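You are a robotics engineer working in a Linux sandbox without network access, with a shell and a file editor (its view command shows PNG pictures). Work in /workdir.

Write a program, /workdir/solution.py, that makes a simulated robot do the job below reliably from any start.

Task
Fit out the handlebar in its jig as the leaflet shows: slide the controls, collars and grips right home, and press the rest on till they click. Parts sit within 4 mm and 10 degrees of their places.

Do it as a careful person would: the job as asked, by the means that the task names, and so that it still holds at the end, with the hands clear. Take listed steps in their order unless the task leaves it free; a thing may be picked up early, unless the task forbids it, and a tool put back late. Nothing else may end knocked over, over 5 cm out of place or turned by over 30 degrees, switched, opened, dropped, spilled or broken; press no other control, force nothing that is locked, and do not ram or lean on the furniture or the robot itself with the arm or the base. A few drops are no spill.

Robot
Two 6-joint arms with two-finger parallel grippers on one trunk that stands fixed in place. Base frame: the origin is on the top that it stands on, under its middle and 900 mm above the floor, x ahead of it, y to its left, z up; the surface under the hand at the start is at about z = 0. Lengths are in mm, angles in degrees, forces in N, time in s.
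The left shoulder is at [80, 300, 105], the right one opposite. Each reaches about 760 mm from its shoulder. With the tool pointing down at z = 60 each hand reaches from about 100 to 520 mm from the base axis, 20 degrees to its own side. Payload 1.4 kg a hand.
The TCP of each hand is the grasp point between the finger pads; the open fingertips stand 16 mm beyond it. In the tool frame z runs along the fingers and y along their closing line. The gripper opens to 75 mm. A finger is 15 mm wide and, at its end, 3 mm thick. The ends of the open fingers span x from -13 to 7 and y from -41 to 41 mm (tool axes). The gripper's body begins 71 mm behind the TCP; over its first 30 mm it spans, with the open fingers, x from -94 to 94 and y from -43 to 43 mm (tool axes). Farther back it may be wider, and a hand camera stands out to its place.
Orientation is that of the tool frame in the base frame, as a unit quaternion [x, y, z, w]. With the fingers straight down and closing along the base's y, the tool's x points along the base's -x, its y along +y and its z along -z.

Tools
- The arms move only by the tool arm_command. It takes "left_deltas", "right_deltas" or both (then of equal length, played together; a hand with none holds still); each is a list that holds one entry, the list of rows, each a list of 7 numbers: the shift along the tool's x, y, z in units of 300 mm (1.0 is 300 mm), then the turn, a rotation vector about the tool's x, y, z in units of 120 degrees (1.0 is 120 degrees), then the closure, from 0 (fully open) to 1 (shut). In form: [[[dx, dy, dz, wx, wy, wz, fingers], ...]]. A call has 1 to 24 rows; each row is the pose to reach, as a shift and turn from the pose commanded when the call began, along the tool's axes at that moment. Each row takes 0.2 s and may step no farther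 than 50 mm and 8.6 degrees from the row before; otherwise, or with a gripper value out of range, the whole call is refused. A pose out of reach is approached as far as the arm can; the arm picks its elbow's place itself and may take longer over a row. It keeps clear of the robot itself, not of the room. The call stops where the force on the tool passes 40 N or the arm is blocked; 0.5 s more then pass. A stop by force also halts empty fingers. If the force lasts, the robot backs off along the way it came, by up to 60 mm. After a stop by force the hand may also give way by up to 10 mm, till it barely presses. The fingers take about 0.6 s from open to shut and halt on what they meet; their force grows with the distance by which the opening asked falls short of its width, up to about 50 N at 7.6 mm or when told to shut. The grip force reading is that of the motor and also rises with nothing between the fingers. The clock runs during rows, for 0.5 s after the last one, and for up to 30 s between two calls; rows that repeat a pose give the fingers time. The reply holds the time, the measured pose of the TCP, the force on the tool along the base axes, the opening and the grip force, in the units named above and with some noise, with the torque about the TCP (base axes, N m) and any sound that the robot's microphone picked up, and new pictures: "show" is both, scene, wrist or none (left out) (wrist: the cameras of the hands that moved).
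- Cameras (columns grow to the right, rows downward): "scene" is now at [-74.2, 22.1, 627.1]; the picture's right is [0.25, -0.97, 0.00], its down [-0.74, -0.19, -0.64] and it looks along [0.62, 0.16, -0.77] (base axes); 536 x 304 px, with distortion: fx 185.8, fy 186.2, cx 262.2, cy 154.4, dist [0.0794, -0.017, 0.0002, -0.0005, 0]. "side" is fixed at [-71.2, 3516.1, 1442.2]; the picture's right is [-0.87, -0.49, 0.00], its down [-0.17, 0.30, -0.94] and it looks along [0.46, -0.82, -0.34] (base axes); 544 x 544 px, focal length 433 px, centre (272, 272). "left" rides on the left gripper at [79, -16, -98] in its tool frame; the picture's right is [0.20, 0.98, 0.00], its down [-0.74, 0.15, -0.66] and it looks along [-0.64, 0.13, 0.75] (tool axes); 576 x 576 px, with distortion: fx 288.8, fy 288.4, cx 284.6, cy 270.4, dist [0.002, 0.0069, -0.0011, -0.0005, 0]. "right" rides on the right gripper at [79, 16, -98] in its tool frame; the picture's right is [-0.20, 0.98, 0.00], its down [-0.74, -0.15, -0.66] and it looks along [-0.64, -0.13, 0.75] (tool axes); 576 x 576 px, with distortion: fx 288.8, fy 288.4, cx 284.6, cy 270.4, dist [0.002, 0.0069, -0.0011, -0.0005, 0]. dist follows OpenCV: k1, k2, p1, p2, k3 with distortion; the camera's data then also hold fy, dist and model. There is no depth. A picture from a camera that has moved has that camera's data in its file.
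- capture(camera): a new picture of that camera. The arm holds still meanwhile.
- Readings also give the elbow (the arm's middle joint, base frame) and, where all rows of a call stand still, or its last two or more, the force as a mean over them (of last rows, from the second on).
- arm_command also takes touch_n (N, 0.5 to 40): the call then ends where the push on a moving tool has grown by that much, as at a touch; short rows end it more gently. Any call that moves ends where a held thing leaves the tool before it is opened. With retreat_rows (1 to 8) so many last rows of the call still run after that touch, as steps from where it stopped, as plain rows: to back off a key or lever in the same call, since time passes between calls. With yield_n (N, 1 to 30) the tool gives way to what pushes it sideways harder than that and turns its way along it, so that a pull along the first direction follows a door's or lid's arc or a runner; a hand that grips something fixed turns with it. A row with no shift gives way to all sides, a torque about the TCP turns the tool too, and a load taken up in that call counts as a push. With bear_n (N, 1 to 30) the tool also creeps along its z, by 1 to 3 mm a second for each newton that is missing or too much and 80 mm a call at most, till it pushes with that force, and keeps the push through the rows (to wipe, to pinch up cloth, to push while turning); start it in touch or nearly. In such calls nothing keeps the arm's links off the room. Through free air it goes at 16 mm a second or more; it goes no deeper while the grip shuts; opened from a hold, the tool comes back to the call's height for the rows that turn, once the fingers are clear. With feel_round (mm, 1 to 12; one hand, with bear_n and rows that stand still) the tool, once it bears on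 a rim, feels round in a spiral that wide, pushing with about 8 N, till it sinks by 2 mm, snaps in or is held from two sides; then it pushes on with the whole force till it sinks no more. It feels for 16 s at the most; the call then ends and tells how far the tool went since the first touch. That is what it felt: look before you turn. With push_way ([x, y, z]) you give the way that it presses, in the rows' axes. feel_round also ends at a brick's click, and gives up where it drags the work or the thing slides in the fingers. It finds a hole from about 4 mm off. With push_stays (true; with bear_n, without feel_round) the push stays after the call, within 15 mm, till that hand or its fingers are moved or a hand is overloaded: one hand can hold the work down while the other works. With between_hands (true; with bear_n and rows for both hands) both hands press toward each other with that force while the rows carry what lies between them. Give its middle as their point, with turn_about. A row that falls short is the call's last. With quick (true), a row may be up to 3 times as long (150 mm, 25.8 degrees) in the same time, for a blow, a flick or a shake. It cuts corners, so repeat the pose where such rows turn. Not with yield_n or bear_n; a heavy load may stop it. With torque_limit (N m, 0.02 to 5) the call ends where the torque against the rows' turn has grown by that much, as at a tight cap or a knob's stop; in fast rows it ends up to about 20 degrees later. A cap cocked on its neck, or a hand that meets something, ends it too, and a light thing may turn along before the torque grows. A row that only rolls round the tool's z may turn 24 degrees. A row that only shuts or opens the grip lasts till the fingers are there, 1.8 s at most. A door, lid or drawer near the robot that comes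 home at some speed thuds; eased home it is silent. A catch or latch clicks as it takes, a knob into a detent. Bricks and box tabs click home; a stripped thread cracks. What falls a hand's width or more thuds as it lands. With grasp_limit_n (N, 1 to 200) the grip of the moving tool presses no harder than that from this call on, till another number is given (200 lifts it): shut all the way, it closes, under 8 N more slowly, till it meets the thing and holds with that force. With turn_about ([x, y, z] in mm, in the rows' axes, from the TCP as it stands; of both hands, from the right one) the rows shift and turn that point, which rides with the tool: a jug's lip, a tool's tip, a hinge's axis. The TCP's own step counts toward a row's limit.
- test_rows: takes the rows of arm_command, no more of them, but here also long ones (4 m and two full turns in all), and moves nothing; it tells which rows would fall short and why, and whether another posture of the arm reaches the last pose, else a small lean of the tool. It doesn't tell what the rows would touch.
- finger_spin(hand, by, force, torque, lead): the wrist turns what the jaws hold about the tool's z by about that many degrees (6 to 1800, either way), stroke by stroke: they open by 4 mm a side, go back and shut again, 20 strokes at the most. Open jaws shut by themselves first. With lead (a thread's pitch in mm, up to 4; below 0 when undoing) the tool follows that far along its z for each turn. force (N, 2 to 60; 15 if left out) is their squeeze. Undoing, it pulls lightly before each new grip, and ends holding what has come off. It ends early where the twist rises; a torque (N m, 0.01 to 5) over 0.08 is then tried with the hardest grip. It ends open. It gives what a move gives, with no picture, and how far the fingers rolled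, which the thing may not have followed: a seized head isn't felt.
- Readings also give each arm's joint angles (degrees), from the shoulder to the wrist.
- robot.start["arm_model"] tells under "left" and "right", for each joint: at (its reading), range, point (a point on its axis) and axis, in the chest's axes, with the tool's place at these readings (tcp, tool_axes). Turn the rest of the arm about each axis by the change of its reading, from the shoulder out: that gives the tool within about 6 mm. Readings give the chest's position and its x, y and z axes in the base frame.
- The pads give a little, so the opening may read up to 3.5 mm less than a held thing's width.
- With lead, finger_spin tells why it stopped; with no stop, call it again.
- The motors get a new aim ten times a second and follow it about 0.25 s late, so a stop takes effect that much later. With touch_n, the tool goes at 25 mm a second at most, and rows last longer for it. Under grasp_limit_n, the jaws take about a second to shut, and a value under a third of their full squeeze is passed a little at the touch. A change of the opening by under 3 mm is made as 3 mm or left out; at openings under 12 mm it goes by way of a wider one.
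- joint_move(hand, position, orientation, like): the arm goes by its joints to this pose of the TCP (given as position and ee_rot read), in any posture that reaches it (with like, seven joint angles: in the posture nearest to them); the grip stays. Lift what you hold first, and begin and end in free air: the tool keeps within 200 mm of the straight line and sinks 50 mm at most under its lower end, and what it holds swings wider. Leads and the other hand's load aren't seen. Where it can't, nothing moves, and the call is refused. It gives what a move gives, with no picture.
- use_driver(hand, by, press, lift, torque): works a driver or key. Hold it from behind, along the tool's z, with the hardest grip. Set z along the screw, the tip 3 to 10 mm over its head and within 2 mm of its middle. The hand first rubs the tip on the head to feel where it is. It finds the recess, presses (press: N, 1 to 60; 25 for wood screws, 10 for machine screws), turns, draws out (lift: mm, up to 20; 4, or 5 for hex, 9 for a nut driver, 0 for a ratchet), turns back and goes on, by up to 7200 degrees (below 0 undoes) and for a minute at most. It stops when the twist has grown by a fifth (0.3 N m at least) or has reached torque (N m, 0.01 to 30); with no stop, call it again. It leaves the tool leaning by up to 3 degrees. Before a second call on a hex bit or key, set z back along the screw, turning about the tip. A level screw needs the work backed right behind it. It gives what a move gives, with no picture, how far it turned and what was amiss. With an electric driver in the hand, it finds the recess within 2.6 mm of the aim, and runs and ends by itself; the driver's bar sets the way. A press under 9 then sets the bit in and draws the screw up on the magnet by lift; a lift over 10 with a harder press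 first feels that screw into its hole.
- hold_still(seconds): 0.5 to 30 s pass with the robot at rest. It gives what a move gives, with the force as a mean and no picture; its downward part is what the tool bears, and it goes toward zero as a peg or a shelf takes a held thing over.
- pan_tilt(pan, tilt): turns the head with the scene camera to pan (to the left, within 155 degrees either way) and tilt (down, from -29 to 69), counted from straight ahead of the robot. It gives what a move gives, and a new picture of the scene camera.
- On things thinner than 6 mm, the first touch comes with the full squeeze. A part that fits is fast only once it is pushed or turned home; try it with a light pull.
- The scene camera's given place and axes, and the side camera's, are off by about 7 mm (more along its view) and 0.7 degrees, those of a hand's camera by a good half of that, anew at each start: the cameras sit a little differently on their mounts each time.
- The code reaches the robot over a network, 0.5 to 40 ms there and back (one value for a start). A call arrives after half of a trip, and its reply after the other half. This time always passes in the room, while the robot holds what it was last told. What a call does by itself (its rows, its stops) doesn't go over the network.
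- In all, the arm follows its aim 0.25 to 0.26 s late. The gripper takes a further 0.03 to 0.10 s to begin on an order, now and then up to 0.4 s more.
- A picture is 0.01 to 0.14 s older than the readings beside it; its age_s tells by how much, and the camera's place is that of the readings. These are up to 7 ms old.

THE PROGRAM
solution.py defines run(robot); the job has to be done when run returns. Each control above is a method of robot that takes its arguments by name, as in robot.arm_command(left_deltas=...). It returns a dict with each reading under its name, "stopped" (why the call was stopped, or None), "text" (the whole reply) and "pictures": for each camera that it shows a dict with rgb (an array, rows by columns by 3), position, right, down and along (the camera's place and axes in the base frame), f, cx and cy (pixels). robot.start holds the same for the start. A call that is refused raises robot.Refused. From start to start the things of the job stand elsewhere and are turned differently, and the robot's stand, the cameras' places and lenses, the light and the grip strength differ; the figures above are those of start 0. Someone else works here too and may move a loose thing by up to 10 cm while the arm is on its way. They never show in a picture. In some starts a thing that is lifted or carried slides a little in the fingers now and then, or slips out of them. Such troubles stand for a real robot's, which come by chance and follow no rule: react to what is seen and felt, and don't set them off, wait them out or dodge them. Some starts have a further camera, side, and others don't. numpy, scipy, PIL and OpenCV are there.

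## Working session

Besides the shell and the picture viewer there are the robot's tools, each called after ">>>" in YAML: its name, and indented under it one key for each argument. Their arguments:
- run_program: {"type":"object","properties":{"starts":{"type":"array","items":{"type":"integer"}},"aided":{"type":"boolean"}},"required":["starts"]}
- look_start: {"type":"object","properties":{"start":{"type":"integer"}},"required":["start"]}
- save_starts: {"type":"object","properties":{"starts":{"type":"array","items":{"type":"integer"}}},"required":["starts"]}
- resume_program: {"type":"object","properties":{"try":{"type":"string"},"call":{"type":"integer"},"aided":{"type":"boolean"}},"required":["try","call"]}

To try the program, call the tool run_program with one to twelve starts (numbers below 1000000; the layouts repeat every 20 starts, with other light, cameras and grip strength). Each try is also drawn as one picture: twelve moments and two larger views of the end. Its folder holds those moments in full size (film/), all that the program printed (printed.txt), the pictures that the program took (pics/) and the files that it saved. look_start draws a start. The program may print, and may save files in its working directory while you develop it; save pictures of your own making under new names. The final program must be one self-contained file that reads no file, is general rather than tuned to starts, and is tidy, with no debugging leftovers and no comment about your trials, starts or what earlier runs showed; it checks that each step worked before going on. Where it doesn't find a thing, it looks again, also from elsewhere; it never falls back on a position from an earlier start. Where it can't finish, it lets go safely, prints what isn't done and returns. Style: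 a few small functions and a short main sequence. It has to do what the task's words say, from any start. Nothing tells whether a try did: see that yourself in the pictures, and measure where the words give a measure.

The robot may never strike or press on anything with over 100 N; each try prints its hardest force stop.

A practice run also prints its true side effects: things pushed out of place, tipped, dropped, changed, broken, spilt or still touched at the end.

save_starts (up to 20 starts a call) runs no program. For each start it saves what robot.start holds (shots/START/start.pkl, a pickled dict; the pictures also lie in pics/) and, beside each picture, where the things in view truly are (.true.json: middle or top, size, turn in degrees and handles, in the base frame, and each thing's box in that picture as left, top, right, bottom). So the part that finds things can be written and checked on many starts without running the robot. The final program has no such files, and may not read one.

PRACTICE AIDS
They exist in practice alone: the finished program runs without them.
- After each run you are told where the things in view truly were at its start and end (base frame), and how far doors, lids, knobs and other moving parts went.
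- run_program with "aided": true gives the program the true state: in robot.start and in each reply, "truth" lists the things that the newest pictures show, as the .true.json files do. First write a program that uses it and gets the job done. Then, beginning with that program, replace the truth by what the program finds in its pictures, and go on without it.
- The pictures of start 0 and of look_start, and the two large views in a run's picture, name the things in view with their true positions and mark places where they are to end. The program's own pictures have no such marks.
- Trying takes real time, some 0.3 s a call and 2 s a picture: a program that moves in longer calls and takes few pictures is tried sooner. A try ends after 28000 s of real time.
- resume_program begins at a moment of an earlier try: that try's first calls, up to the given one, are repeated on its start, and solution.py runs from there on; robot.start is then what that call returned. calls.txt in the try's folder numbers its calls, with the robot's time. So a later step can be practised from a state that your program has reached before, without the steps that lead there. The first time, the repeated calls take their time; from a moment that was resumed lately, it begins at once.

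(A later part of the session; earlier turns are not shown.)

```bash
cd /workdir && cat src/f_job.py src/g_main.py
```

```text
# ---------------------------------------------------------------- moving among the things

HOVER = 32           # height over its hold from which the hand comes down on a part
LOOKOUTS = [(-25, 170, 81, -75, 30), (-30, 100, 111, -10, 22), (-20, 230, 96, 0, 20), (-15, 300, 55, -10, 15)]


def station(arm, x, y, z, yaw, lean):
    """A pose of the tool; y and yaw count toward the arm's own side."""
    return pose((x, y * arm.outward, z)) @ pointing(yaw * arm.outward, lean)


def before_leaflet(points):
    return AHEAD + (points[..., 2] - MAT) / 5 - points[..., 0]


def motor_gap(arm, T):
    """The gap between the leaflet and the motor that stands out from the wrist, away from the arm's foot."""
    away = (carry(T, WRIST) - carry(arm.base, arm.foot[:3, 3])) * (1, 1, 0)
    motor = carry(T, WRIST) + 54 * unit(away - away @ T[:3, 2] * T[:3, 2])
    return before_leaflet(motor) - 35 if LEAFLET[0] - 30 < motor[1] < LEAFLET[1] + 30 else np.inf


def clearances(arm, tools, opening, tree):
    """For each tool pose the least gap, up to 20 mm, between the hand with what it holds and anything else.

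    The place of the hand's body is less surely known than that of the fingers, so it keeps a margin.
    """
    solids = hand(opening) + [(CAMERA, arm.mount)] + ([(arm.held.shape, arm.hold)] if arm.held else [])
    points = np.concatenate([carry(T, shape.skin[::5 if shape is PALM else 2]) for shape, T in solids])
    margins, points = 3 * (points[:, 2] < -60), np.array([carry(T, points) for T in tools])
    gaps = tree.query(points, distance_upper_bound=24)[0] - margins, points[..., 2] - MAT, before_leaflet(points)
    return np.minimum(np.min(gaps, axis=(0, 2)), [motor_gap(arm, T) for T in tools]).clip(max=20)


def travel(arm, goal, parts):
    """Takes the tool to the goal by the first way that is clear: direct, or up, over and down."""
    def over(q, height, ahead):
        T = arm.tool(q)
        return arm.joints(pose((min(T[0, 3], ahead), T[1, 3], max(T[2, 3], height)), T[:3, :3]), q)
    end, tree, ways = arm.joints(goal), obstacles(parts, arm.held), []
    for height, ahead in [(height, x) for height in (MAT, -20, 20, 50, 80, 110) for x in (AHEAD, 70)]:
        stops = [arm.q, over(arm.q, height, ahead), over(end, height, ahead), end]
        path = np.concatenate([arm.line(first, last) for first, last in zip(stops, stops[1:])])
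        tools = np.array([arm.tool(q) for q in path])
        gaps = clearances(arm, tools, max(arm.opening, arm.asked), tree)
        wanted = np.min([gaps[i] + norm(tools[:, :3, 3] - tools[i, :3, 3], axis=1) / 4 for i in (0, -1)], 0)
        ways.append((np.maximum(wanted.clip(max=18) - 1 - gaps, 0).sum(), gaps, path))
        if ways[-1][0] == 0:
            break
    _, gaps, path = min(ways, key=lambda way: way[0])
    if gaps.min() < min(gaps[0], gaps[-1], 8) - 3:
        raise Setback("there is no clear way for the hand")
    arm.follow(path, np.where(gaps < 17, 12, 30))


def withdraw(arm):
    arm.move(shifted(arm.tool(), UP * 25 - arm.tool()[:3, 2] * 15))


def park(arms, parts):
    for arm in arms:
        goal = arm.base @ station(arm, 230, 340, 180, -20, 20)
        if not arm.held and norm(between(arm.tool(), goal)[:3]) > 30:
            travel(arm, goal, parts)


# ---------------------------------------------------------------- finding everything

def locate(arm):
    """Looks for the jig from high up, from one place after another. Returns the view that shows it."""
    arm.move(arm.base @ station(arm, 230, 300, 190, 0, 20), pace=25)
    for y in (50, 170, -40, 290):
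        arm.move(arm.base @ station(arm, 215, y, 205, -20, 25), pace=30)
        view = View(arm)
        find_jig(arm, view)
        if arm.located:
            see_jig(arm, view, [])
            return view
    raise Setback("the jig is not to be seen")


def tour(arm, parts, ahead, aside):
    views = [] if arm.located else [locate(arm)]
    for x, y, *rest in LOOKOUTS:
        travel(arm, station(arm, x + ahead, y + aside, *rest), parts)
        views.append(look(arm, parts))
    park([arm], parts)
    return views


def survey(arms, parts):
    """Finds the parts whose places aren't known, the coloured ones first; for any that is missing it looks again."""
    views = []
    for ahead, aside in ((0, 0), (35, 35), (80, 0)):
        views += [view for arm in arms for view in tour(arm, parts, ahead, aside)]
        for part in sorted(parts, key=lambda part: part.grey):
            if part.pose is None and not find(part, views, parts, 0) and ahead:
                find(part, views, parts, 180)
            part.remember()
        if all(part.pose is not None for part in parts):
            return


def circle(arm, place, parts):
    """Close views of a place on the mat, from as many sides as the hand can get to."""
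    views, tree = [], obstacles(parts, None)
    for yaw in range(-100, 101, 50):
        for height, aside, lean in product((85, 115, 145), (20, 60, -20), (15, 30, 0)):
            T = pose((*place, MAT + height)) @ turn("z", yaw) @ pose((-aside, 0, 0)) @ pointing(0, lean)
            if clearances(arm, [T], OPEN, tree)[0] > 12 and arm.leeway(T) > 4:
                with suppress(Setback):
                    travel(arm, T, parts)
                    views.append(look(arm, parts))
                break
    park([arm], parts)
    return views


def search(arms, part, parts):
    """Looks from close by for a part that may have fallen: where it was lost, then wherever its colours show."""
    place, tours, seen = part.lost_at, [], []
    likely = 1 / (1 + (norm(FIELD - (0 if place is None else place), axis=2) / 200) ** 4)
    for _ in range(5):
        if place is None:
            tours = tours or [view for arm in arms for view in tour(arm, parts, 0, 0)]
            place = carry(likeliest(part, tours + seen, likely, parts)[0][1], part.middle)[:2]
        views = circle(max(arms, key=lambda arm: arm.outward * place[1]), place, parts)
        seen += views
        if not (views and find_fallen(part, views, place, parts)):
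            place, likely = None, likely * (norm(FIELD - place, axis=2) > 45)
        elif norm(carry(part.pose, part.middle)[:2] - place) > 55:
            place = carry(part.pose, part.middle)[:2]
        else:
            return


# ---------------------------------------------------------------- picking

def plan_hold(arm, part, parts):
    """Merit, number and goal of the hold that leaves the most room at both ends, and a view of the part.

    The goal is its home; but a part that was moved into a corner first goes back to where it was found.
    """
    def room(T, away, opening, enough):
        gap = np.interp(min(arm.leeway(T), arm.leeway(shifted(T, away))), (-2, 3, 22), (0, 1, 20))
        if gap > 0:
            gap = min(gap, clearances(arm, [T, shifted(T, away)], opening, tree).min())
        return np.clip((gap - 1.2 * (pinch or part.tipped)) / enough, 0, 1) ** 2

    def in_view(T, at):
        eye = inv(T @ arm.mount)
        blockers = [(shape, eye @ there) for shape, there in scenery(parts, part)]
        return 1.1 - hidden(carry(eye @ at, part.shape.skin[::5]), blockers).mean()
    tree, plans, lying = obstacles(parts, part), [(0, 0, part.home)], part.levelled()
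    for rank, (hold, width) in enumerate(choices := part.choices()):
        start, end, opening = lying @ hold, part.home @ hold, gape(width, part.slack)
        pinch = part.toppled() and rank >= len(part.holds)
        liking = np.exp(-rank / len(choices) / 2 - 2 * pinch - 2 * part.shunned.count((arm, rank)))
        merit = liking * room(start, UP * HOVER, opening, 7)
        merit = merit and merit * in_view(shifted(start, UP * HOVER), lying) * in_view(start, lying)
        if merit and part.due and (part.caught or pinch or rank < len(part.holds)):
            fitting = room(end, -part.way * (part.entry + 15), gape(width, 8), 5) * in_view(end, part.home) ** 3
            strain = min(arm.leeway(end, part.way * 28 * part.clicks) - 5, 0) / 3
            plans.append((merit * fitting * np.exp(strain), rank, part.home))
        if merit and (part.astray() or not part.due):
            for yaw in (0, 45, -45, 90, -90):
                goal = part.found_at @ turn("z", yaw)
                plans.append((merit * room(goal @ hold, UP * HOVER, opening, 4) / (5 + abs(yaw) / 3), rank, goal))
    return max(plans, key=FIRST)


def reach_for(arm, part, parts):
    """Brings the fingers round the part; they come down once they are seen to be above it. Returns the hold."""
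    merit, rank, part.goal = plan_hold(arm, part, parts)
    if not merit:
        trouble = Impasse if part.fallen else Setback
        part.forget()
        raise trouble(f"there is no room to take the {part.name}")
    hold, arm.width = part.choices()[rank]
    arm.work, arm.asked, part.pose = part, gape(arm.width, part.slack), part.levelled()
    planned = part.pose
    part.shunned.append((arm, rank))
    travel(arm, shifted(part.pose @ hold, UP * HOVER), parts)
    for _ in range(3):
        if not see_part(arm, part, part.unsure(7, 10), parts) and not part.engaged():
            part.forget()
            raise Setback(f"the {part.name} is not where it was")
        if not part.cradled and norm(between(planned, part.pose)[:3]) > 10:
            raise Setback(f"the {part.name} has been moved")
        above = shifted(part.pose @ hold, UP * HOVER)
        off = norm(between(arm.tool(), above)[:3])
        if off > 2.5:
            arm.move(above, pace=6, shake=1.3 * (off > 4))
        if off < 5:
            break
    for attempt in range(3):
        arm.move(part.pose @ hold, pace=6, shake=1.3 * (attempt > 1 or part.round))
        see_part(arm, part, part.unsure(2.5, 3), parts)
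        off = norm(between(arm.tool(), part.pose @ hold)[:3])
        if off < (1.4 if part.round else 2):
            break
    if off > 5:
        raise Setback(f"the hand does not get to the {part.name}")
    return hold


def pick(arm, part, parts):
    hold = reach_for(arm, part, parts)
    arm.grip(arm.width - 2.5 if part.soft else 0)
    if not -5 < arm.opening - arm.width < 1.6:
        part.forget()
        raise Setback(f"the fingers missed the {part.name}")
    if part.soft:
        arm.grip(0, newtons=4)
    part.shunned.pop()
    arm.held, arm.hold, part.tipped = part, inv(arm.tool()) @ part.pose, False
    arm.hold[1, 3] = inv(hold)[1, 3]
    if not part.engaged():
        part.taken_at = part.taken_at if part.presses or part.fallen else part.levelled()
        arm.move(shifted(arm.tool(), UP * HOVER))
    look(arm, parts)


def lay_down(arm, place, parts):
    part = arm.held
    travel(arm, shifted(place, UP * HOVER) @ inv(arm.hold), parts)
    align(arm, shifted(place, UP * 15), parts)
    play(pushing(arm, place, -UP, 4), wait=2)
    arm.release()
    part.pose = place
    withdraw(arm)


def back_up(arm, part, parts):
    """Sets the shut fingertips on a part that sits in its socket and only lacks its click."""
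    hold = reach_for(arm, part, parts)
    if not part.engaged():
        raise Setback(f"the {part.name} has come off")
    play({arm: arm.course(arm.way_to(shifted(part.pose @ hold, 7 * part.way)), 2)}, wait=2)


# ---------------------------------------------------------------- fitting

def align(arm, target, parts):
    """Brings the held part to the target in free air, by eye."""
    part = arm.held
    for attempt in range(4):
        arm.move(target @ inv(arm.hold), pace=6, shake=1.5 * (attempt > 0))
        look(arm, parts)
        miss = carry(part.pose, part.nose) - carry(target, part.nose)
        if norm(np.cross(miss, part.way)) < 1 and norm(between(part.pose, target)[3:]) < 0.035:
            return


def pushing(arm, target, force, pace, shake=0.0):
    """The course that takes the held part toward the target, pushing with this force."""
    return {arm: arm.course(arm.way_to(target @ inv(arm.hold)), pace, force, shake)}


def thread(arm, part, parts):
    """Puts the held part over the bar's end. Later tries aim at places round the first."""
    aim = carry(turn("y", 137 * part.tries), UP * 1.3 * np.sqrt(part.tries % 8))
    aim -= UP * 0.5 * (part.shape in (COLLAR, GRIP, CAP))
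    on = shifted(part.before_home(max(part.entry - 6, 0)), aim)
    align(arm, shifted(part.before_home(part.entry + 7), aim), parts)
    play(pushing(arm, on, 0 * UP, 4))
    play(pushing(arm, on, 2 * part.way, 6, shake=1.6), wait=2)
    if part.clicks:
        play(pushing(arm, shifted(part.home, -2 * UP), 2.5 * part.way - 1.5 * UP, 3, shake=1.5), wait=2)


def insert(arm, part, parts):
    """Dips an edge of the held part past the socket's rim, draws it against the rim's wall and sets the part level.

    Then it tugs the part aside, which takes it off the rim if it isn't in.
    """
    def dipped(edge):
        slope, nose = np.minimum(1.5 / foot, 0.12) * edge, carry(part.home, part.nose)
        return pose(nose + UP * (RIM - 1.5)) @ twist((0, 0, 0, -slope[1], slope[0], 0)) @ pose(-nose) @ part.home

    def room(edge):
        T = shifted(dipped(edge), UP * 6) @ inv(arm.hold)
        return min(arm.leeway(T) - 3, clearances(arm, [T], arm.opening, tree)[0])
    foot, tree = part.shape.skin[part.shape.skin[:, 2] < part.nose[2] + 0.1, :2].max(0), obstacles(parts, part)
    back, aside = unit(arm.tool()[:2, :2].T)
    edges = [-1.4 * back, 1.4 * back] if part.round else [(1, 1), (1, -1), (-1, 1), (-1, -1)]
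    edges = sorted(edges, key=room, reverse=True)
    edge = edges[part.tries % max(sum(room(edge) > 0 for edge in edges), 1)]
    T, wall = dipped(edge), np.r_[edge, 0] * (-1 if part.shape is COVER else 1)
    short = shifted(T, -wall * (3.5 if part.round else 2.5))
    align(arm, shifted(short, UP * 11), parts)
    play(pushing(arm, shifted(short, -1.5 * UP), 0 * UP, 3), wait=1)
    play(pushing(arm, shifted(T, wall), 2.2 * wall - 2.2 * UP, 4, shake=1.5))
    play(pushing(arm, part.before_home(1.2), wall - 4 * UP, 3, shake=1.6))
    aside = np.r_[aside, 0] * np.copysign(1, aside @ wall[:2])
    play(pushing(arm, shifted(part.before_home(1.2), 3 * aside), 1.5 * aside - 2.5 * UP, 3, shake=1.5), wait=1)


def has_caught(part, view):
    """Whether the held part is on the bar, or has stayed in its fitting; the view tells little along its ray."""
    if not part.clicks:
        return part.shortfall() < part.entry - 3.5
    miss, ray = part.pose[:3, 3] - part.before_home(1.3)[:3, 3], unit(part.pose[:3, 3] - view.camera[:3, 3])
    return norm(np.cross(miss, ray)) < 2.8 and abs(miss @ ray) < 6 and (miss[2] < 2.6 or part.tries > 2)


def engage(arm, part, parts):
    """Gets the held part on the bar or into its socket. If that fails, a part that is easily put back is laid down."""
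    part.caught = False
    travel(arm, part.before_home(part.entry + 20) @ inv(arm.hold), parts)
    look(arm, parts)
    for _ in range(4):
        (thread if part.on_bar else insert)(arm, part, parts)
        part.tries += 1
        if part.heard >= 1:
            part.pose, part.caught = part.home, True
        else:
            part.caught = has_caught(part, look(arm, parts))
        if part.engaged():
            return
        part.caught = False
    if (part.soft or not part.cradled) and not part.presses:
        arm.move(shifted(arm.tool(), -15 * part.way))
        lay_down(arm, part.taken_at, parts)
    raise Setback(f"the {part.name} does not go on")


def slide(arm, part, parts):
    """Slides the held part along the bar till it is home, pushing harder where it sticks."""
    force = 2
    while force < 13:
        left = part.shortfall()
        goal = max(left - (14 if left > part.entry - 10 else 48), 0)
        force = force if goal else max(force, 5)
        play(pushing(arm, part.before_home(goal), force * part.way, 8, shake=1.5 * (force > 2)), wait=2)
        look(arm, parts)
        if not goal and part.shortfall() < force / 2.8:
            return
        if not goal or part.shortfall() > (left + goal) / 2:
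            force += 2.5
    raise Setback(f"the {part.name} sticks on the bar")


def clicked(step):
    return sum(part.heard for part in step) >= sum(part.clicks for part in step)


def bear(arms, force):
    """Pushes the held parts on, in step with each other. The arms bear over 26 N only briefly, and then stop."""
    courses = {arm: arm.course([arm.q], 6 if 0 < force < 30 else 20, force * arm.work.way) for arm in arms}
    count = max(map(len, courses.values()))
    with suppress(Setback):
        play({arm: np.linspace(arm.aim, course[-1], count + 1)[1:] for arm, course in courses.items()}, wait=2)


def press(arms, step):
    """Presses the held parts harder and harder till they click, and lets the arms unbend again."""
    for force in (11, 16, 21, 26, 31, 35, 39):
        if not clicked(step):
            bear(arms, force)
    bear(arms, 0)
    bear(arms, 0)


def let_go(arm, part, parts):
    """Opens the fingers, draws back, and looks where the part sits."""
    arm.release()
    withdraw(arm)
    see_part(arm, part, part.unsure(2.5, 3), parts)


def fit(arms, step, parts):
    """Fits the parts of a step, one for each of these arms, going on from wherever they are."""
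    for arm, part in zip(arms, step):
        if not arm.held:
            (back_up if part.engaged() and not part.on_bar else pick)(arm, part, parts)
        if part.goal is not part.home:
            return lay_down(arm, part.goal, parts)
        if not part.engaged():
            engage(arm, part, parts)
    if part.clicks:
        press(arms, step)
    else:
        slide(arm, part, parts)
    if not (clicked(step) or part.on_bar):
        part.presses += 1
        part.caught = bool(arm.held) and part.presses > 1 and has_caught(part, look(arm, parts))
        if arm.held and not part.caught:
            raise Setback(f"the {part.name} does not click")
    for arm, part in zip(arms, step):
        part.pose = part.home
        let_go(arm, part, parts)
    if not (clicked(step) and all(part.seated() for part in step)):
        raise Setback(f"the {step[0].name} is not home")
    for part in step:
        part.pose, part.fitted = part.at_rest(), True


def straighten(arm, part, parts):
    """Turns the drooping brake lever up in the play of its ring and lets it down wedged. Returns its tilt then."""
    hold, arm.width = part.holds[0]
    arm.work, arm.asked, goal = None, gape(arm.width, 16), part.at_rest() @ hold
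    travel(arm, shifted(goal, UP * HOVER), parts)
    for height in (HOVER, 0, 0):
        look(arm, parts)
        arm.move(shifted(goal, UP * height), pace=6)
    arm.grip(0, newtons=7)
    start = arm.tool()
    for angle, push, shake in ((-8, 2, 1.2), (0, 3, 0)):
        play({arm: arm.course(arm.way_to(turn("y", angle) @ start), 1, np.array([push, 0, -1]), shake)}, wait=1)
    arm.release()
    withdraw(arm)
    T, _ = look(arm, parts).measure(part.shape, part.at_rest(), part.unsure(2.5, 3), scenery(parts, part))
    return np.degrees(np.arccos(T[2, 2]))


# ---------------------------------------------------------------- the job

def hand_for(part, arms, parts):
    """The arm at the part's end of the bar; for the other parts the arm that holds it, or that can take it best."""
    if part.on_bar:
        return max(arms, key=lambda arm: arm.outward * part.home[1, 3])
    return max(arms, key=lambda arm: np.inf if arm.held is part else plan_hold(arm, part, parts)[0])


def recover(arm, parts):
    """Frees the hand after a setback. It keeps hold of a part, and stays where that part is already on."""
    arm.stand()
    if arm.held:
        with suppress(Setback):
            look(arm, parts)
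    if not arm.held:
        arm.grip(max(arm.asked, gape(arm.width, 10)))
    if not (arm.held and arm.held.engaged()):
        withdraw(arm)


def look_for(arms, part, parts):
    """Finds a part again with the hands that are free."""
    park(arms, parts)
    free = [arm for arm in arms if not arm.held]
    if not part.fallen:
        survey(free, parts)
    if part.pose is None:
        search(free, part, parts)
    if part.pose is None:
        raise Impasse(f"the {part.name} could not be found")


def persist(arms, step, parts):
    """Does one step, and after a setback goes on from how things stand."""
    team = []
    for _ in range(12):
        try:
            for arm in team:
                recover(arm, parts)
            for part in step:
                if part.pose is None:
                    look_for(arms, part, parts)
            team = [hand_for(part, arms, parts) for part in step]
            park([arm for arm in arms if arm not in team], parts)
            fit(team, step, parts)
            if all(part.fitted or not part.due for part in step):
                return
        except Impasse:
            raise
        except Setback as setback:
            print(f"Setback: {setback}.")
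    raise Impasse(f"the {step[0].name} could not be fitted")


def clear_way(arms, parts):
    """Looks for the loose parts again. One that was moved to where the bar's parts will overhang it is carried back."""
    for part in parts:
        part.pose = part.pose if part.cradled else None
    with suppress(Setback):
        park(arms, parts)
        survey(arms, parts)
    overhang = cKDTree(np.concatenate([carry(part.home, part.shape.skin)[:, :2] for part in parts if part.on_bar]))
    for part in parts:
        if part.astray() and overhang.query(part.pose[:2, 3])[0] < 60:
            if any(plan_hold(arm, part, parts)[0] for arm in arms):
                persist(arms, [part], parts)


def put_away(arm, parts):
    """Frees the hand of a part that could not be fitted: it stays on the jig, or goes back to where it lay."""
    for _ in range(3):
        with suppress(Setback):
            recover(arm, parts)
            if arm.held and not arm.held.engaged():
                lay_down(arm, arm.held.taken_at, parts)
            break
    if arm.held:
        arm.release()
        withdraw(arm)


def run(robot):
    parts = leaflet()
    arms = [Arm(robot, side, parts) for side in ("right", "left")]
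    arms[0].other, arms[1].other = arms[::-1]
    lever = next(part for part in parts if part.shape is BRAKE)
    with suppress(Setback):
        survey(arms, parts)
    try:
        for step in steps(parts) * 2:
            if lever in step and not lever.due:
                clear_way(arms, parts)
            for part in step:
                part.due = True
            if not all(part.fitted for part in step):
                persist(arms, step, parts)
        park(arms[:1], parts)
        for _ in range(3):
            if straighten(arms[1], lever, parts) < 9.4:
                break
    except Setback as setback:
        print(f"Giving up: {setback}.")
        for arm in arms:
            with suppress(Setback):
                put_away(arm, parts)
    with suppress(Setback):
        park(arms, parts)
    missing = [part.name for part in parts if not part.fitted]
    print("Not fitted: " + ", ".join(missing) if missing else "All parts are fitted.")
```

```bash
cd /workdir && python dev/rp.py /tmp/l162.png 0.7 3 043_start162:527 :530 :533 :536 :541 && ls runs | tail -8
```

```text
042_start158
042_start159
042_start160
043_start161
043_start162
043_start163
043_start164
043_start165
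```

View /tmp/l162.png

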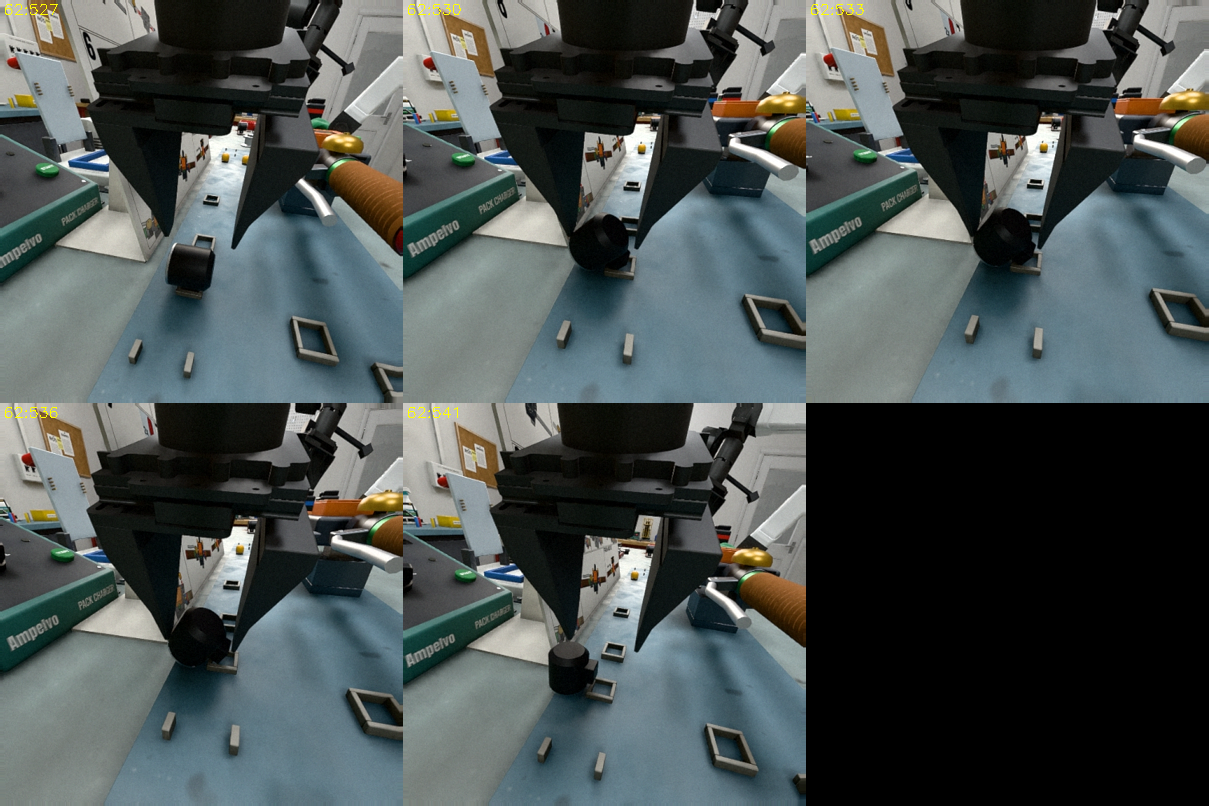

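```bash
cd /workdir && cat src/b_things.py && W=170 dev/lg.sh 043_start162 0 600 | grep -i "lamp" | head -30
```

```text
# ---------------------------------------------------------------- the hand, the jig and the parts

def finger(side):
    sections = [(-69, 0, 0, 3, 0), (-69, -94, 6.3, 3, 27), (-58, -90, 6.3, 3, 26), (-45, -60.3, 6.3, 3.1, 19),
                (-10.3, -28.6, 6.3, 0.8, 6.7), (16, -5.4, 6.7, -0.1, 2.6), (16, 0, 0, 1, 0)]
    return Shape(loft([[(x1, side * (gap + thick), z), (x0, side * (gap + thick), z), (x0, side * gap, z),
                        (x1, side * gap, z)][::side] for z, x0, x1, gap, thick in sections]))


FINGERS = {side: finger(side) for side in (1, -1)}
PALM = Shape(box(-94, 8, 50, -101, -62), lathe([(0, -210), (38, -210), (38, -101), (0, -101)], (-44, 0, 0)))
CAMERA = Shape(box(-13, 13, 13, -24, 2))
FINGERTIP, FINGER_CORNER, WRIST = pose((0.6, 0, 16)), pose((6, 0, 16)), np.array([-44, 0, -166])


def fingers(opening):
    return [(shape, pose((0, side * opening / 2, 0))) for side, shape in FINGERS.items()]


def hand(opening):
    return fingers(opening) + [(PALM, np.eye(4))]


MAT = -82.0          # height of the mat under the bar
TABLE = -94.0        # height of the table that the mat's board and the robot stand on
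AHEAD = 178.0        # foot of the leaflet, which leans back by 1 in 5
LEAFLET = -250, 170  # its right and its left edge
TUBE_END = 208.0     # end of the bar's tube, out of which a tapered plug stands
BAR_END = 210.0
RIM = 5.2            # height of the rims round the sockets

JIG = Shape(
    rounded_box(-51.5, 42, 34, -19.3, 12, 2),
    rounded_box(42, 82, 54, -9.5, -4.5, 1.5),
    lathe([(0, -TUBE_END), (11, -TUBE_END), (11, TUBE_END), (0, TUBE_END)], axis="y", start=np.arccos(8.5 / 11)),
    lathe([(0, -BAR_END), (8.1, -BAR_END), (9.3, -TUBE_END)], axis="y"),
    lathe([(9.3, TUBE_END), (8.1, BAR_END), (0, BAR_END)], axis="y"),
    lathe([(0, -56), (15, -56), (15, -34)], axis="y"),
    lathe([(15, 34), (15, 56), (0, 56)], axis="y"),
    oblong([(28.1, 23.1, 12), (28.1, 23.1, 16.3), (25.9, 20.9, 16.3), (25.9, 20.9, 12)], (6, 0, 0)),
    oblong([(10.2, 10.2, -4.5), (10.2, 10.2, 0.3), (7.8, 7.8, 0.3), (7.8, 7.8, -4.5)], (67, 0, 0)),
    lathe([(9.7, 12), (9.7, 16.3), (7.8, 16.3), (7.8, 12)], (-40, 0, 0)),
    *[lathe([(9.7, -4.5), (9.7, -0.6), (7.7, -0.6), (7.7, -4.5)], (66.8, y, 0)) for y in (42, -42)],
    *[box(-0.3, 12.3, 1.1, 11, 12.2, y) for y in (-6, -2, 2, 6)])

BACKDROP = Shape(box(-33, 33, 33, MAT, -19),             # the jig's post and the leaflet
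                 loft([[(x + 3, LEAFLET[1], z), (x, LEAFLET[1], z), (x, LEAFLET[0], z), (x + 3, LEAFLET[0], z)]
                       for x, z in ((AHEAD - 4, MAT), (AHEAD + 46, MAT + 250))]))

BAR_DOTS = np.array([(0, side * y, 8.5) for side in (1, -1) for y in range(65, 205, 27)])
JIG_COLOURS = [(BAR_DOTS, (1.05, 1.05, 1.1)),
               (np.r_[BAR_DOTS[::2] + (24, 0, 0), BAR_DOTS[1::2] - (24, 0, 8)], (0.53, 0.67, 0.75)),
               (np.array([(x, y, 12) for x in (-45, -20, 5, 30) for y in (-28, 28)]), (0.56, 0.59, 0.64))]


def rubber(width):
    """A grip that the fingers have squashed to this width."""
    quads, edges, sides = tube(16.3, 12.6, 50)
    scale = (np.clip(width / 32.4, 0.7, 1), 1, 1)
    return Shape((quads * scale, edges * scale, sides))


RING, FOOT = tube(15.7, 12.1, 8.8, flat=9.7), box(-7.6, 7.6, 7.6, -25.6, -14.5)
SWITCH = Shape(RING, FOOT, box(-24.1, -12.9, 8.4, -3.1, 13.6), box(-24, -13.9, 5.7, 13.6, 18.5))
BELL = Shape(lathe(dome(18.6, 18.8, 23.7, 34.5)), RING, FOOT, box(-26.8, -10, 3.9, 11.8, 14.6))
THROTTLE = Shape(RING, FOOT, box(-35.3, -14.5, 8.6, -8.3, -3.8))
BRAKE = Shape(rod([(37.3, 4.6, 1.6), (45.2, 31.4, 1.6), (40.1, 71.2, 1.6), (42.1, 104, 1.6)], 4.6),
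              RING, box(14.5, 41.9, 7.5, -5.1, 4.6), FOOT)
BLADE = pose((44.6, 36, 1.6)) @ turn("z", 5)             # where the brake lever's blade can be pinched
COLLAR = Shape(tube(15.7, 11.9, 4.8))
GRIP = rubber(32.4)
CAP = Shape(lathe([(0, 0), (12.7, 0), (12.7, -7), (15.9, -7), (15.9, 5), (14, 7), (0, 7)], axis="y"))
DISPLAY = Shape(box(-19.9, -13.7, 15.3, 13, 13.8), box(-24.7, 24.7, 19.9, 0, 13.7), box(-21.7, 21.7, 16.8, 13, 13.75))
COVER = Shape(oblong([(29, 24.2, 16.1), (29, 24.2, 0), (31.9, 26.9, 0), (31.9, 26.9, 16.5), (23, 18.1, 16.5),
                      (23, 18.1, 16.1), (29, 24.2, 16.1), (29, 24.2, 0)]))
KEY = Shape(lathe([(0, 0), (6.95, 0), (6.95, 13.35), (5.4, 14), (0, 14)]))
LAMP = Shape(lathe([(0, -16), (11.2, -16), (15.8, -12), (15.8, 14.9), (13.2, 16), (0, 16)], axis="x"),
             box(-6.8, 6.8, 6.8, -23, -14))
SIGNAL = Shape(lathe(dome(10.1, 6.1, 16, 22.7)), lathe([(0, 0.5), (5.6, 0.5), (5.6, 6.1)]))


class Part:
    """A part with the colours of its first solids, its place, its height over the mat, and the holds that it allows."""

    def __init__(self, name, shape, colours, home, height, holds):
        self.name, self.shape, self.colours, self.home, self.holds = name, shape, colours, home, holds
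        self.lying = pose((0, 0, MAT + height))
        self.on_bar = norm(home[[0, 2], 3]) < 1
        self.way = np.array([0, -np.sign(home[1, 3]), 0]) if self.on_bar else -UP
        self.entry = TUBE_END - abs(home[1, 3]) - shape.skin[:, 1].min() if self.on_bar else RIM
        along = self.way @ home[:3, :3]
        self.nose = along * (shape.skin @ along).max()
        self.soft, self.round, self.clicks = shape is GRIP, shape in (KEY, SIGNAL), shape is CAP or not self.on_bar
        self.cradled, self.spins = shape not in (DISPLAY, COVER, KEY), np.array([1, 1, 0.01 if self.round else 1])
        self.slack, self.grey = 16 if self.on_bar else 20 if shape is COVER else 12, np.ptp(colours[0]) < 0.1
        self.rolls, self.middle = shape in (COLLAR, GRIP, CAP), shape.skin.mean(0)
        self.pose, self.found_at, self.taken_at, self.lost_at, self.goal = None, None, None, None, home
        self.due, self.caught, self.fitted, self.fallen, self.tipped = False, False, False, False, False
        self.tries, self.presses, self.heard, self.shunned = 0, 0, 0, []

    def unsure(self, mm, degrees):
        """Covariance of its pose where it rests. The brake lever's weight tips it; a round part shows no spin."""
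        if self.engaged():
            return doubt(1 + 1.5 * abs(self.way), self.spins * (3, 3 + 5 * (self.shape is BRAKE), 3))
        if self.tipped:
            axes = np.kron(np.eye(2), self.pose[:3, :3])
            return axes.T @ doubt((mm, mm, 1), (2, 2, degrees)) @ axes
        return doubt((mm, mm, 1), self.spins * (0.7, 0.7 + 5 * (self.shape is BRAKE), degrees))

    def levelled(self):
        """Its pose with the scatter of the measurement taken out, where it is in its fitting or on the mat."""
        if self.engaged():
            return self.before_home(1 if self.clicks else self.shortfall())
        if self.tipped or self.pose[2, 3] > self.lying[2, 3] + 20:
            return self.pose
        return pose((*self.pose[:2, 3], 0)) @ turn("z", 0 if self.round else heading(self.pose)) @ self.lying

    def before_home(self, distance):
        return shifted(self.home, -self.way * distance)

    def at_rest(self):
        """Its pose once it is fitted: a ring hangs in its play, and the brake lever droops."""
        height = -0.6 * (not self.clicks) if self.on_bar else 0.6
        return shifted(self.home, UP * height) @ turn("y", 10 * (self.shape is BRAKE))

    def shortfall(self):
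        """How far it still has to go along its way."""
        return (self.home[:3, 3] - self.pose[:3, 3]) @ self.way

    def engaged(self):
        """Whether the bar or its socket has caught it, and it is still there."""
        if not self.caught or self.pose is None:
            return False
        return self.shortfall() < self.entry + 3 and norm(np.cross(self.pose[:3, 3] - self.home[:3, 3], self.way)) < 7

    def forget(self, fallen=False):
        """Drops its pose, unless it is caught in its place. If it was lost before, it may have fallen over."""
        if not self.engaged():
            self.fallen = fallen or self.lost_at is not None
            self.pose, self.lost_at, self.caught = None, carry(self.pose, self.middle)[:2], False

    def rolled(self, up):
        """The turn that brings its top toward this direction, if it is alike all round the bar."""
        return turn("y", np.degrees(np.arctan2(up[0], up[2])) * self.rolls)

    def upright(self, T):
        return (T @ self.rolled(T[2]))[2, 2] > 0.99 - 0.02 * self.round and abs(T[2, 3] - self.lying[2, 3]) < 3.5

    def settle(self, T):
        """Takes over a pose found after a fall. Of ends that look alike, the one toward the robot is the outer one."""
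        T = T @ self.rolled(T[2])
        if self.shape in (COLLAR, GRIP) and T[:3, 1] @ (self.home[:3, 1] - (1.5, 0, 0)) < 0:
            T = T @ turn("z", 180)
        self.pose, self.fallen, self.tipped = T, True, not self.upright(T)
        self.remember()

    def remember(self):
        """Notes where it was first found."""
        if self.pose is not None and self.found_at is None:
            self.found_at = self.taken_at = self.levelled()

    def tumbles(self):
        """Its poses on the mat: upright, and tipped every way, in the finer steps the lower it then lies."""
        turns = [turn("x", np.degrees(np.arccos(1 - k / 300))) @ turn("z", 137.5 * k) for k in range(601)]
        turns = [T @ pose(-self.middle) for T in turns]
        poses = [shifted(T, UP * (MAT + 2 - carry(T, self.shape.skin)[:, 2].min())) for T in turns]
        kept = poses[:1]
        for rank, T in enumerate(sorted(poses, key=lambda T: carry(T, self.middle)[2])):
            if all(norm(T[2, :3] - other[2, :3]) > 0.17 + rank / 1200 for other in kept):
                kept.append(T)
        return kept

    def dots(self):
        """Some points of each coloured solid, with its colour."""
        return [(skin[RANDOM.choice(len(skin), 24)], colour) for skin, colour in zip(self.shape.skins, self.colours)]

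    def cradle(self):
        """Points on the frame that it lay in, and on the block that the brake lever rested on."""
        low = self.shape.skin[carry(self.lying, self.shape.skin)[:, 2] < MAT + 9]
        (x, y, _), floor = low.max(0) + 4, MAT - self.lying[2, 3]
        block = [box(33, 53, 10, floor, -3, 70)] * (self.shape is BRAKE)
        return carry(self.found_at, Shape(box(-x, x, y, floor, floor + 6), *block).skin)

    def seated(self):
        return norm(self.pose[:3, 3] - self.home[:3, 3]) < 4

    def astray(self):
        """Whether it lies loose, away from where it was first found."""
        loose = self.pose is not None and not (self.cradled or self.caught)
        return loose and norm(self.pose[:3, 3] - self.found_at[:3, 3]) > 10

    def toppled(self):
        """Whether a fall may have left it so that its usual holds won't do."""
        return self.fallen and not self.caught and (self.tipped or self.cradled)

    def pinches(self):
        """Holds from above, as it lies, that have the part midway between the fingers; the deep ones first."""
        waists, found = [pose(carry(self.holds[0][0], FINGERTIP[:3, 3]) * (1, 0, 1))], []
        yaws = range(0, 360, 30 if self.round or self.shape is BELL else 90)
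        if self.shape is BRAKE:
            waists, yaws = [BLADE @ turn("y", spin) @ pose(-7 * UP) for spin in range(-40, 41, 10)], [-90]
        for depth, waist, yaw, lean in product((1, -2), waists, yaws, range(-55, 56, 5)):
            hold = waist @ pointing(yaw, lean) @ pose((0, 0, depth)) @ inv(FINGERTIP)
            x, y, z = carry(inv(hold), self.shape.skin).T
            y, (_, roll, height, _) = y[(abs(z + 1) < 17) & (x < 6.7) & (x > 0.88 * z - 19.5)], (self.pose @ hold)[2]
            if height < -0.55 and abs(roll) < 0.35 and len(y) and abs(y.max() + y.min()) < 2.5:
                found.append((hold, np.ptp(y)))
        return found

    def choices(self):
        """The ways to take it, with makeshift ones if it is astray; or to set the shut fingers on it for its click."""
        (x, y, top), leans = self.shape.skin.max(0), (0, 15, 30, -15, 45)
        if self.toppled():
            return self.holds + self.pinches()
        if self.astray():
            return self.holds + [hold for roll in (0, 10, -10) for end in (0, 1, -1) for hold in
                                 holds((0, end * (y - 5), 8), 2 * x, [-90, 90], leans, roll)
                                 + holds((end * (x - 5), 0, 8), 2 * y, [0], leans, roll)]
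        if not (self.clicks and self.engaged()):
            return self.holds
        if self.on_bar:
            return holds((0, 5.5, -4), 31.4, [-90], [20, 14])
        return holds((0, 0, top + 5), 0, range(0, 360, 30), [6, 12, 18], by=FINGER_CORNER)


def holds(place, width, yaws, leans, roll=0, by=FINGERTIP):
    """Poses of the tool that bring its fingertips to a place in a part's frame, with the widths held, best first."""
    return [(pose(place) @ pointing(yaw, lean, roll) @ inv(by), width) for lean in leans for yaw in yaws]


def leaflet():
    """The parts in the leaflet's order."""
    def pair(name, shape, colours, y, hold):
        return [Part(f"{side} {name}", shape, colours, turn("z", yaw) @ pose((0, y, 0)), 16.6, hold)
                for side, yaw in (("right", 180), ("left", 0))]
    leans, round_about = (10, 15, 20, 25, 30, 0), range(-120, 121, 15)
    iron, steel = (0.38, 0.4, 0.43), (0.64, 0.66, 0.7)
    return [
        Part("light switch", SWITCH, [(0.17, 0.36, 0.58)], pose((0, -65, 0)), 26,
             holds((-4.2, 0, -6), 39.8, [90], [20, 25, 30], 2)),
        Part("bell", BELL, [(0.72, 0.61, 0.3)], pose((0, 65, 0)), 26, holds((0, 0, 19), 37.2, [-90], [15])),
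        Part("throttle", THROTTLE, [(0.68, 0.14, 0.09)], pose((0, -83, 0)), 26,
             holds((-10, 0, -12), 51.4, [90], [38])),
        Part("brake lever", BRAKE, [(0.8, 0.82, 0.85), iron, steel], pose((0, 83, 0)), 26,
             holds((13.3, 1.2, -7.5), 58.8, [-90], [36, 34])),
        *pair("collar", COLLAR, [(0.14, 0.48, 0.29)], 97, holds((0, 2, -3), 31.4, [-90], [30, 20, 10])),
        *pair("grip", GRIP, [(0.62, 0.39, 0.21)], 152, holds((0, 0, -7), 32.6, [-90], [20])),
        *pair("end cap", CAP, [(0.54, 0.13, 0.08)], BAR_END,
              holds((0, 4.3, -2.7), 31.4, [-90], [18, 13]) + holds((0, 4.3, -1.5), 31.4, [-90], [16])),
        Part("display", DISPLAY, [(0.48, 0.91, 0.63)], pose((6, 0, 12)), 0.4,
             holds((0, 0, 10.7), 49.6, [-90], leans, 2.5) + holds((0, 0, 10.7), 49.6, [90], leans, -2.5)
             + holds((0, 0, 10.3), 39.8, [0, 180], leans)),
        Part("cover", COVER, [(0.99, 0.62, 0.43)], pose((6, 0, 12)), 1,
             holds((0, 0, 7), 53.8, [0, 180], leans) + holds((0, 0, 7), 63.8, [-90, 90], leans)),
        Part("key", KEY, [(0.31, 0.62, 0.45)], pose((-40, 0, 12)), 1.7,
             holds((0, 0, 10), 13.6, round_about, leans[:4])),
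        Part("lamp", LAMP, [(0.16, 0.17, 0.18)], pose((67, 0, 18.5)), 24,
             holds((0, 0, -5), 32, [-90, 90], leans) + holds((0, 0, -6), 31.6, [0, 180], leans)),
        *[Part(f"{side} signal", SIGNAL, [(0.92, 0.74, 0.37)], pose((66.8, y, -4.5)), 1.2,
               holds((0, 0, 10), 19.2, round_about, leans[:5])) for side, y in (("right", -42), ("left", 42))]]


def steps(parts):
    """The parts one by one, but the end caps together: pressed against each other, they don't push the jig along."""
    caps = [part for part in parts if part.shape is CAP]
    return [caps if part in caps else [part] for part in parts if part is not caps[1]]
[24] found lamp [-2.1 -0.2] -1
[525] PLAN lamp Lt 1169.5 lean 20 [-91, -90] 32 merit 0.50 
[527] seen lamp q j57 j54 74 rel [60.8 196.8 -78. -0.1 -0.2 1.3] tcp [-3.7 3.2 44.5] f [-0.4 -0.3 0.1] op 44.2 d [1.2 0.1 1.1] -90 t 0
[530] UNSEEN lamp q j57 j67 32 rel [60.8 196.8 -78. -0.1 -0.2 1.3] tcp [11. 1.8 18. ] f [1. -0.9 3. ] op 44.2 d [13.2 0.1 1.1] -96 t 45
[533] UNSEEN lamp q j64 j60 33 rel [60.8 196.8 -78. -0.1 -0.2 1.3] tcp [14.5 3. 15.7] f [0.5 -0.2 0.8] op 44.2 d [15.2 1.1 1.1] -97 t 54
[536] UNSEEN lamp q j58 j55 40 rel [60.8 196.8 -78. -0.1 -0.2 1.3] tcp [16.1 5. 13.3] f [0.4 -0.6 0.2] op 44.2 d [16.2 2.1 1.1] -94 t 60
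[536] SETBACK in reach_for the hand does not get to the lamp
[536] SETBACK in pick the hand does not get to the lamp
[536] PRINT Setback: the hand does not get to the lamp.
[539] PLAN lamp Lt 1197.8 lean 25 [-89, -90] 32 merit 0.49 
[541] UNSEEN lamp q j56 j60 40 rel [60.8 196.8 -76.5 0. 0. 1.3] tcp [1.8 8.7 43.1] f [-0.4 -0.9 2.1] op 44.2 d [26.2 -0.9 -3.4] -91 t 90
[541] SETBACK in reach_for the lamp is not where it was
[541] SETBACK in pick the lamp is not where it was
[541] PRINT Setback: the lamp is not where it was.
[563] found lamp [17.2 -3.4] 15
[563] SETBACK in reach_for there is no room to take the lamp
[563] SETBACK in pick there is no room to take the lamp
[563] PRINT Setback: there is no room to take the lamp.
[574] FALLEN lamp found cpu 32 views 3 place [396.7 263.8] tipped True est [405.8 264.4 29.7] tilt 89 -8 | true [([404.0, 266.0, 29.0], [32.0, 33.0, 39.0], -91.0, 90)]
[574] FPLAN lamp Rcpu 1 merit 0.0000 rank 0 of 24 home tipped True
[574] FPLAN lamp Lcpu 0 merit 0.0000 rank 0 of 24 home tipped True
[574] FPLAN lamp Rcpu 1 merit 0.0000 rank 0 of 24 home tipped True
[574] SETBACK in reach_for there is no room to take the lamp
[574] SETBACK in pick there is no room to take the lamp
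[574] PRINT Giving up: there is no room to take the lamp.
[582] PRINT Not fitted: lamp, Rsignal, Lsignal
```

```bash
cd /workdir && W=260 dev/lg.sh 043_start162 524 531; cat dev/lg.sh; sed -n 1,200p dev/hooks.py; cat dev/full.py
```

```text
[524] seen key q j72 96 rel [-0. -0.1 0.8 0.1 -1.1 0. ] tcp [-8.2 -3.6 67.4] f [-0.5 -5.2 -2.2] op 23.5 d [0.2 0.1 0.2] -90 t 0
[525] >> pick
[525] PLAN lamp Lt 1169.5 lean 20 [-91, -90] 32 merit 0.50 
[527] seen lamp q j57 j54 74 rel [60.8 196.8 -78. -0.1 -0.2 1.3] tcp [-3.7 3.2 44.5] f [-0.4 -0.3 0.1] op 44.2 d [1.2 0.1 1.1] -90 t 0
[530] UNSEEN lamp q j57 j67 32 rel [60.8 196.8 -78. -0.1 -0.2 1.3] tcp [11. 1.8 18. ] f [1. -0.9 3. ] op 44.2 d [13.2 0.1 1.1] -96 t 45
#!/bin/bash
# lg.sh run lo hi [step]
awk -v lo=$2 -v hi=$3 '{n=$1; gsub(/[][]/,"",n); if (n+0>=lo && n+0<=hi) print}' /workdir/runs/$1/log.txt | grep -v -E "survey|TEXT stops so far: [0-9]+$" | sed 's/light switch/switch/; s/brake lever/brake/; s/right /R/; s/left /L/; s/  */ /g; s/\[ /[/g; s/true-est/d/; s/\.0 tilt/ t/; s/yaw //' | cut -c1-${W:-190}


# ================= dev hooks
import pickle, time, traceback
np.set_printoptions(precision=1, suppress=True, linewidth=220)
LOG = open('log.txt', 'w'); REC = []; FITS = []; CALL = [0]; LAST = {'r': {}}; ARMS = {}; TRUTH = {}
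_print = print
def log(*a): _print(f'[{CALL[0]}]', *a, file=LOG, flush=True)
SHAPES = {id(v): k for k, v in list(globals().items()) if isinstance(v, Shape)}; SHAPES.update({id(v): k for k, v in FINGERS.items()})
class Spy:
    def __init__(s, robot): s.robot, s.start, s.Refused = robot, robot.start, robot.Refused
    def __getattr__(s, name):
        def call(**kw):
            CALL[0] += 1
            t = time.time(); r = getattr(s.robot, name)(**kw); LAST['r'] = r; r['wall'] = (t, time.time())
            r['aims'] = {k: (a.aim.copy(), a.sag.copy()) for k, a in ARMS.items()}
            REC.append((name, kw, {k: ({c: {a: b for a, b in p.items() if a != 'rgb'} for c, p in v.items()} if k == 'pictures' else v) for k, v in r.items()}))
            extra = [l for l in r['text'].split('\n') if l.strip() and not l.startswith(('time', 'left_', 'right_', 'chest', 'head pan', 'left joints', 'right joints', 'stops so far'))]
            if extra or name != 'arm_command': log('TEXT', name[:5], ' | '.join(extra)[:130], 'F', r.get('left_force'), r.get('right_force'))
            if CALL[0] % 100 == 0: dump()
            return r
        return call
_init = Arm.__init__
def init(s, robot, side, parts): _init(s, robot, side, parts); ARMS[side] = s
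Arm.__init__ = init
_fit = Picture.fit
def fit_(s, group, guess, spread, others):
    out = _fit(s, group, guess, spread, others); nm = lambda g: [(SHAPES.get(id(a), 'GRIP'), T) for a, T in g]
    if not LAST.get('finding'): FITS.append(dict(call=CALL[0], group=nm(group), guess=guess, spread=spread, others=nm(others), out=out))
    return out
Picture.fit = fit_
def v6(T):
    v = between(np.eye(4), T); return np.r_[v[:3], np.degrees(v[3:])]
def truth(part):
    key = part.name.split()[-1]
    c = [t for t in LAST['r'].get('truth') or [] if key in t['name'] and (key not in ('grip', 'display') or t['name'].split()[-1] == key)]
    c.sort(key=lambda t: norm(np.array(t['centre']) - [250, 70, 94] - part.pose[:3, 3]))
    if not c: return ''
    sk = carry(part.pose, part.shape.skin); mid = (sk.min(0) + sk.max(0)) / 2
    return f"true-est {np.array(c[0]['centre']) - [250, 70, 94] - mid} yaw {c[0]['yaw']} tilt {c[0]['tilt']}"
def tell(arm, part, tag):
    qs = ' '.join(('j' if f['group'][0][0] == 'JIG' else '') + '%d' % (100 * f['out'][2]) for f in FITS[-5:] if f['call'] == CALL[0])
    rel = np.r_[part.pose[:3, 3] - part.home[:3, 3], v6(pose(R=part.pose[:3, :3] @ part.home[:3, :3].T))[3:]]
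    log(f"{tag} {part.name} q {qs} rel", rel, 'tcp', carry(inv(part.pose), arm.tool()[:3, 3]), 'f', arm.force, 'op', arm.opening, truth(part))
def wrap(name, after=None, before=None):
    f = globals()[name]
    def g(*a, **k):
        if before: before(*a, **k)
        try: out = f(*a, **k)
        except Setback as e: log('SETBACK in', name, e); raise
        if after: after(out, *a, **k)
        return out
    globals()[name] = g
wrap('see_held', lambda out, arm, *a: tell(arm, arm.held, 'held'))
wrap('see_part', lambda out, arm, part, *a: tell(arm, part, 'seen' if out else 'UNSEEN'))
def found(out, part, *a):
    LAST['finding'] = False
    if not out: return log('MISSING', part.name)
    e = min((part.pose[:2, 3] - np.subtract(v, (250, 70)) for k, v in KNOWN.items() if k == part.name or 'signal' in k and 'signal' in part.name), key=norm)
    log('found', part.name, e, round((heading(part.pose) - heading(part.home) + 180) % 360 - 180))
wrap('find', found, lambda *a: LAST.update(finding=True))
def planned(out, arm, part, parts):
    if not LAST.pop('reach', 0) or not out[0]: return
    hold, w = part.choices()[out[1]]
    log('PLAN', part.name, arm.side, 't', LAST['r'].get('time'), 'lean', round(np.degrees(np.arccos(-hold[2, 2]))), 'yaw', [round(np.degrees(np.arctan2(-T[0, 1], T[1, 1]))) for T in (part.pose @ hold, out[2] @ hold)], w, 'merit %.2f' % out[0], '' if out[2] is part.home else 'RELAY %s -> %s tip %s'%(part.pose[:2,3],out[2][:2,3],(hold@FINGERTIP)[:2,3]))
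wrap('plan_hold', planned); wrap('reach_for', None, lambda *a: LAST.update(reach=1))
def tried(c, part, view):
    miss, ray = part.pose[:3, 3] - part.before_home(1.3)[:3, 3], unit(part.pose[:3, 3] - view.camera[:3, 3]); side = unit(np.cross(ray, UP))
    if not part.on_bar: log('TRY', part.name, '|', 0, int(c), part.tries, part.heard, '%.1f %.1f %.1f' % (miss @ ray, miss @ side, miss @ np.cross(side, ray)), '| [0. 0.]', truth(part), 'z', part.pose[2, 3].round(1))
wrap('has_caught', tried)
for _n in ('pick', 'thread', 'slide', 'press', 'let_go', 'insert', 'recover', 'survey', 'park', 'inspect', 'put_away', 'back_up', 'straighten', 'lay_down', 'drag'):
    if _n in globals(): wrap(_n, None, None if _n == 'park' else lambda *a, _n=_n: log('>>', _n))
def print(*a):
    log('PRINT', *a)
    if not str(a[0]).startswith('Setback'): _print(*a)
def dump():
    pickle.dump(dict(rec=REC, fits=FITS), open('rec.pkl', 'wb'))
KNOWN = {'light switch': (386, 102), 'bell': (378, 212), 'throttle': (320, -200), 'brake lever': (290, 292), 'right collar': (240, -204), 'left collar': (240, 308), 'right grip': (382, -254),
         'left grip': (382, 358), 'right end cap': (240, -252), 'left end cap': (240, 356), 'display': (378, 158), 'cover': (308, -276), 'key': (360, -174), 'lamp': (379, 267), 'right signal': (336, -142), 'left signal': (388, -142)}
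main = globals().get('run')
def run(robot):
    t0 = time.process_time()
    try: experiment(Spy(robot))
    except Exception: log(traceback.format_exc()); _print(traceback.format_exc()[-200:])
    log('END cpu', time.process_time() - t0, 'time', LAST['r'].get('time')); dump()
def which(robot): return int(round(robot.start['left_position'][2] * 10 + robot.start['right_position'][2] * 10))
def experiment(robot):
    main(robot)
    r = robot.capture(camera='scene')
    for t in r.get('truth') or []:
        if any(k in t['name'] for k in ('brake', 'board', 'jig', 'leaflet')): log('FINAL', t['name'], t['centre'], t['size'], t['yaw'], t['tilt'])
    log('FINAL tilts', [(t['name'].split()[-1], t['tilt']) for t in r.get('truth') or [] if t['centre'][2] > 80 and abs(t['centre'][0] - 270) < 70])
```

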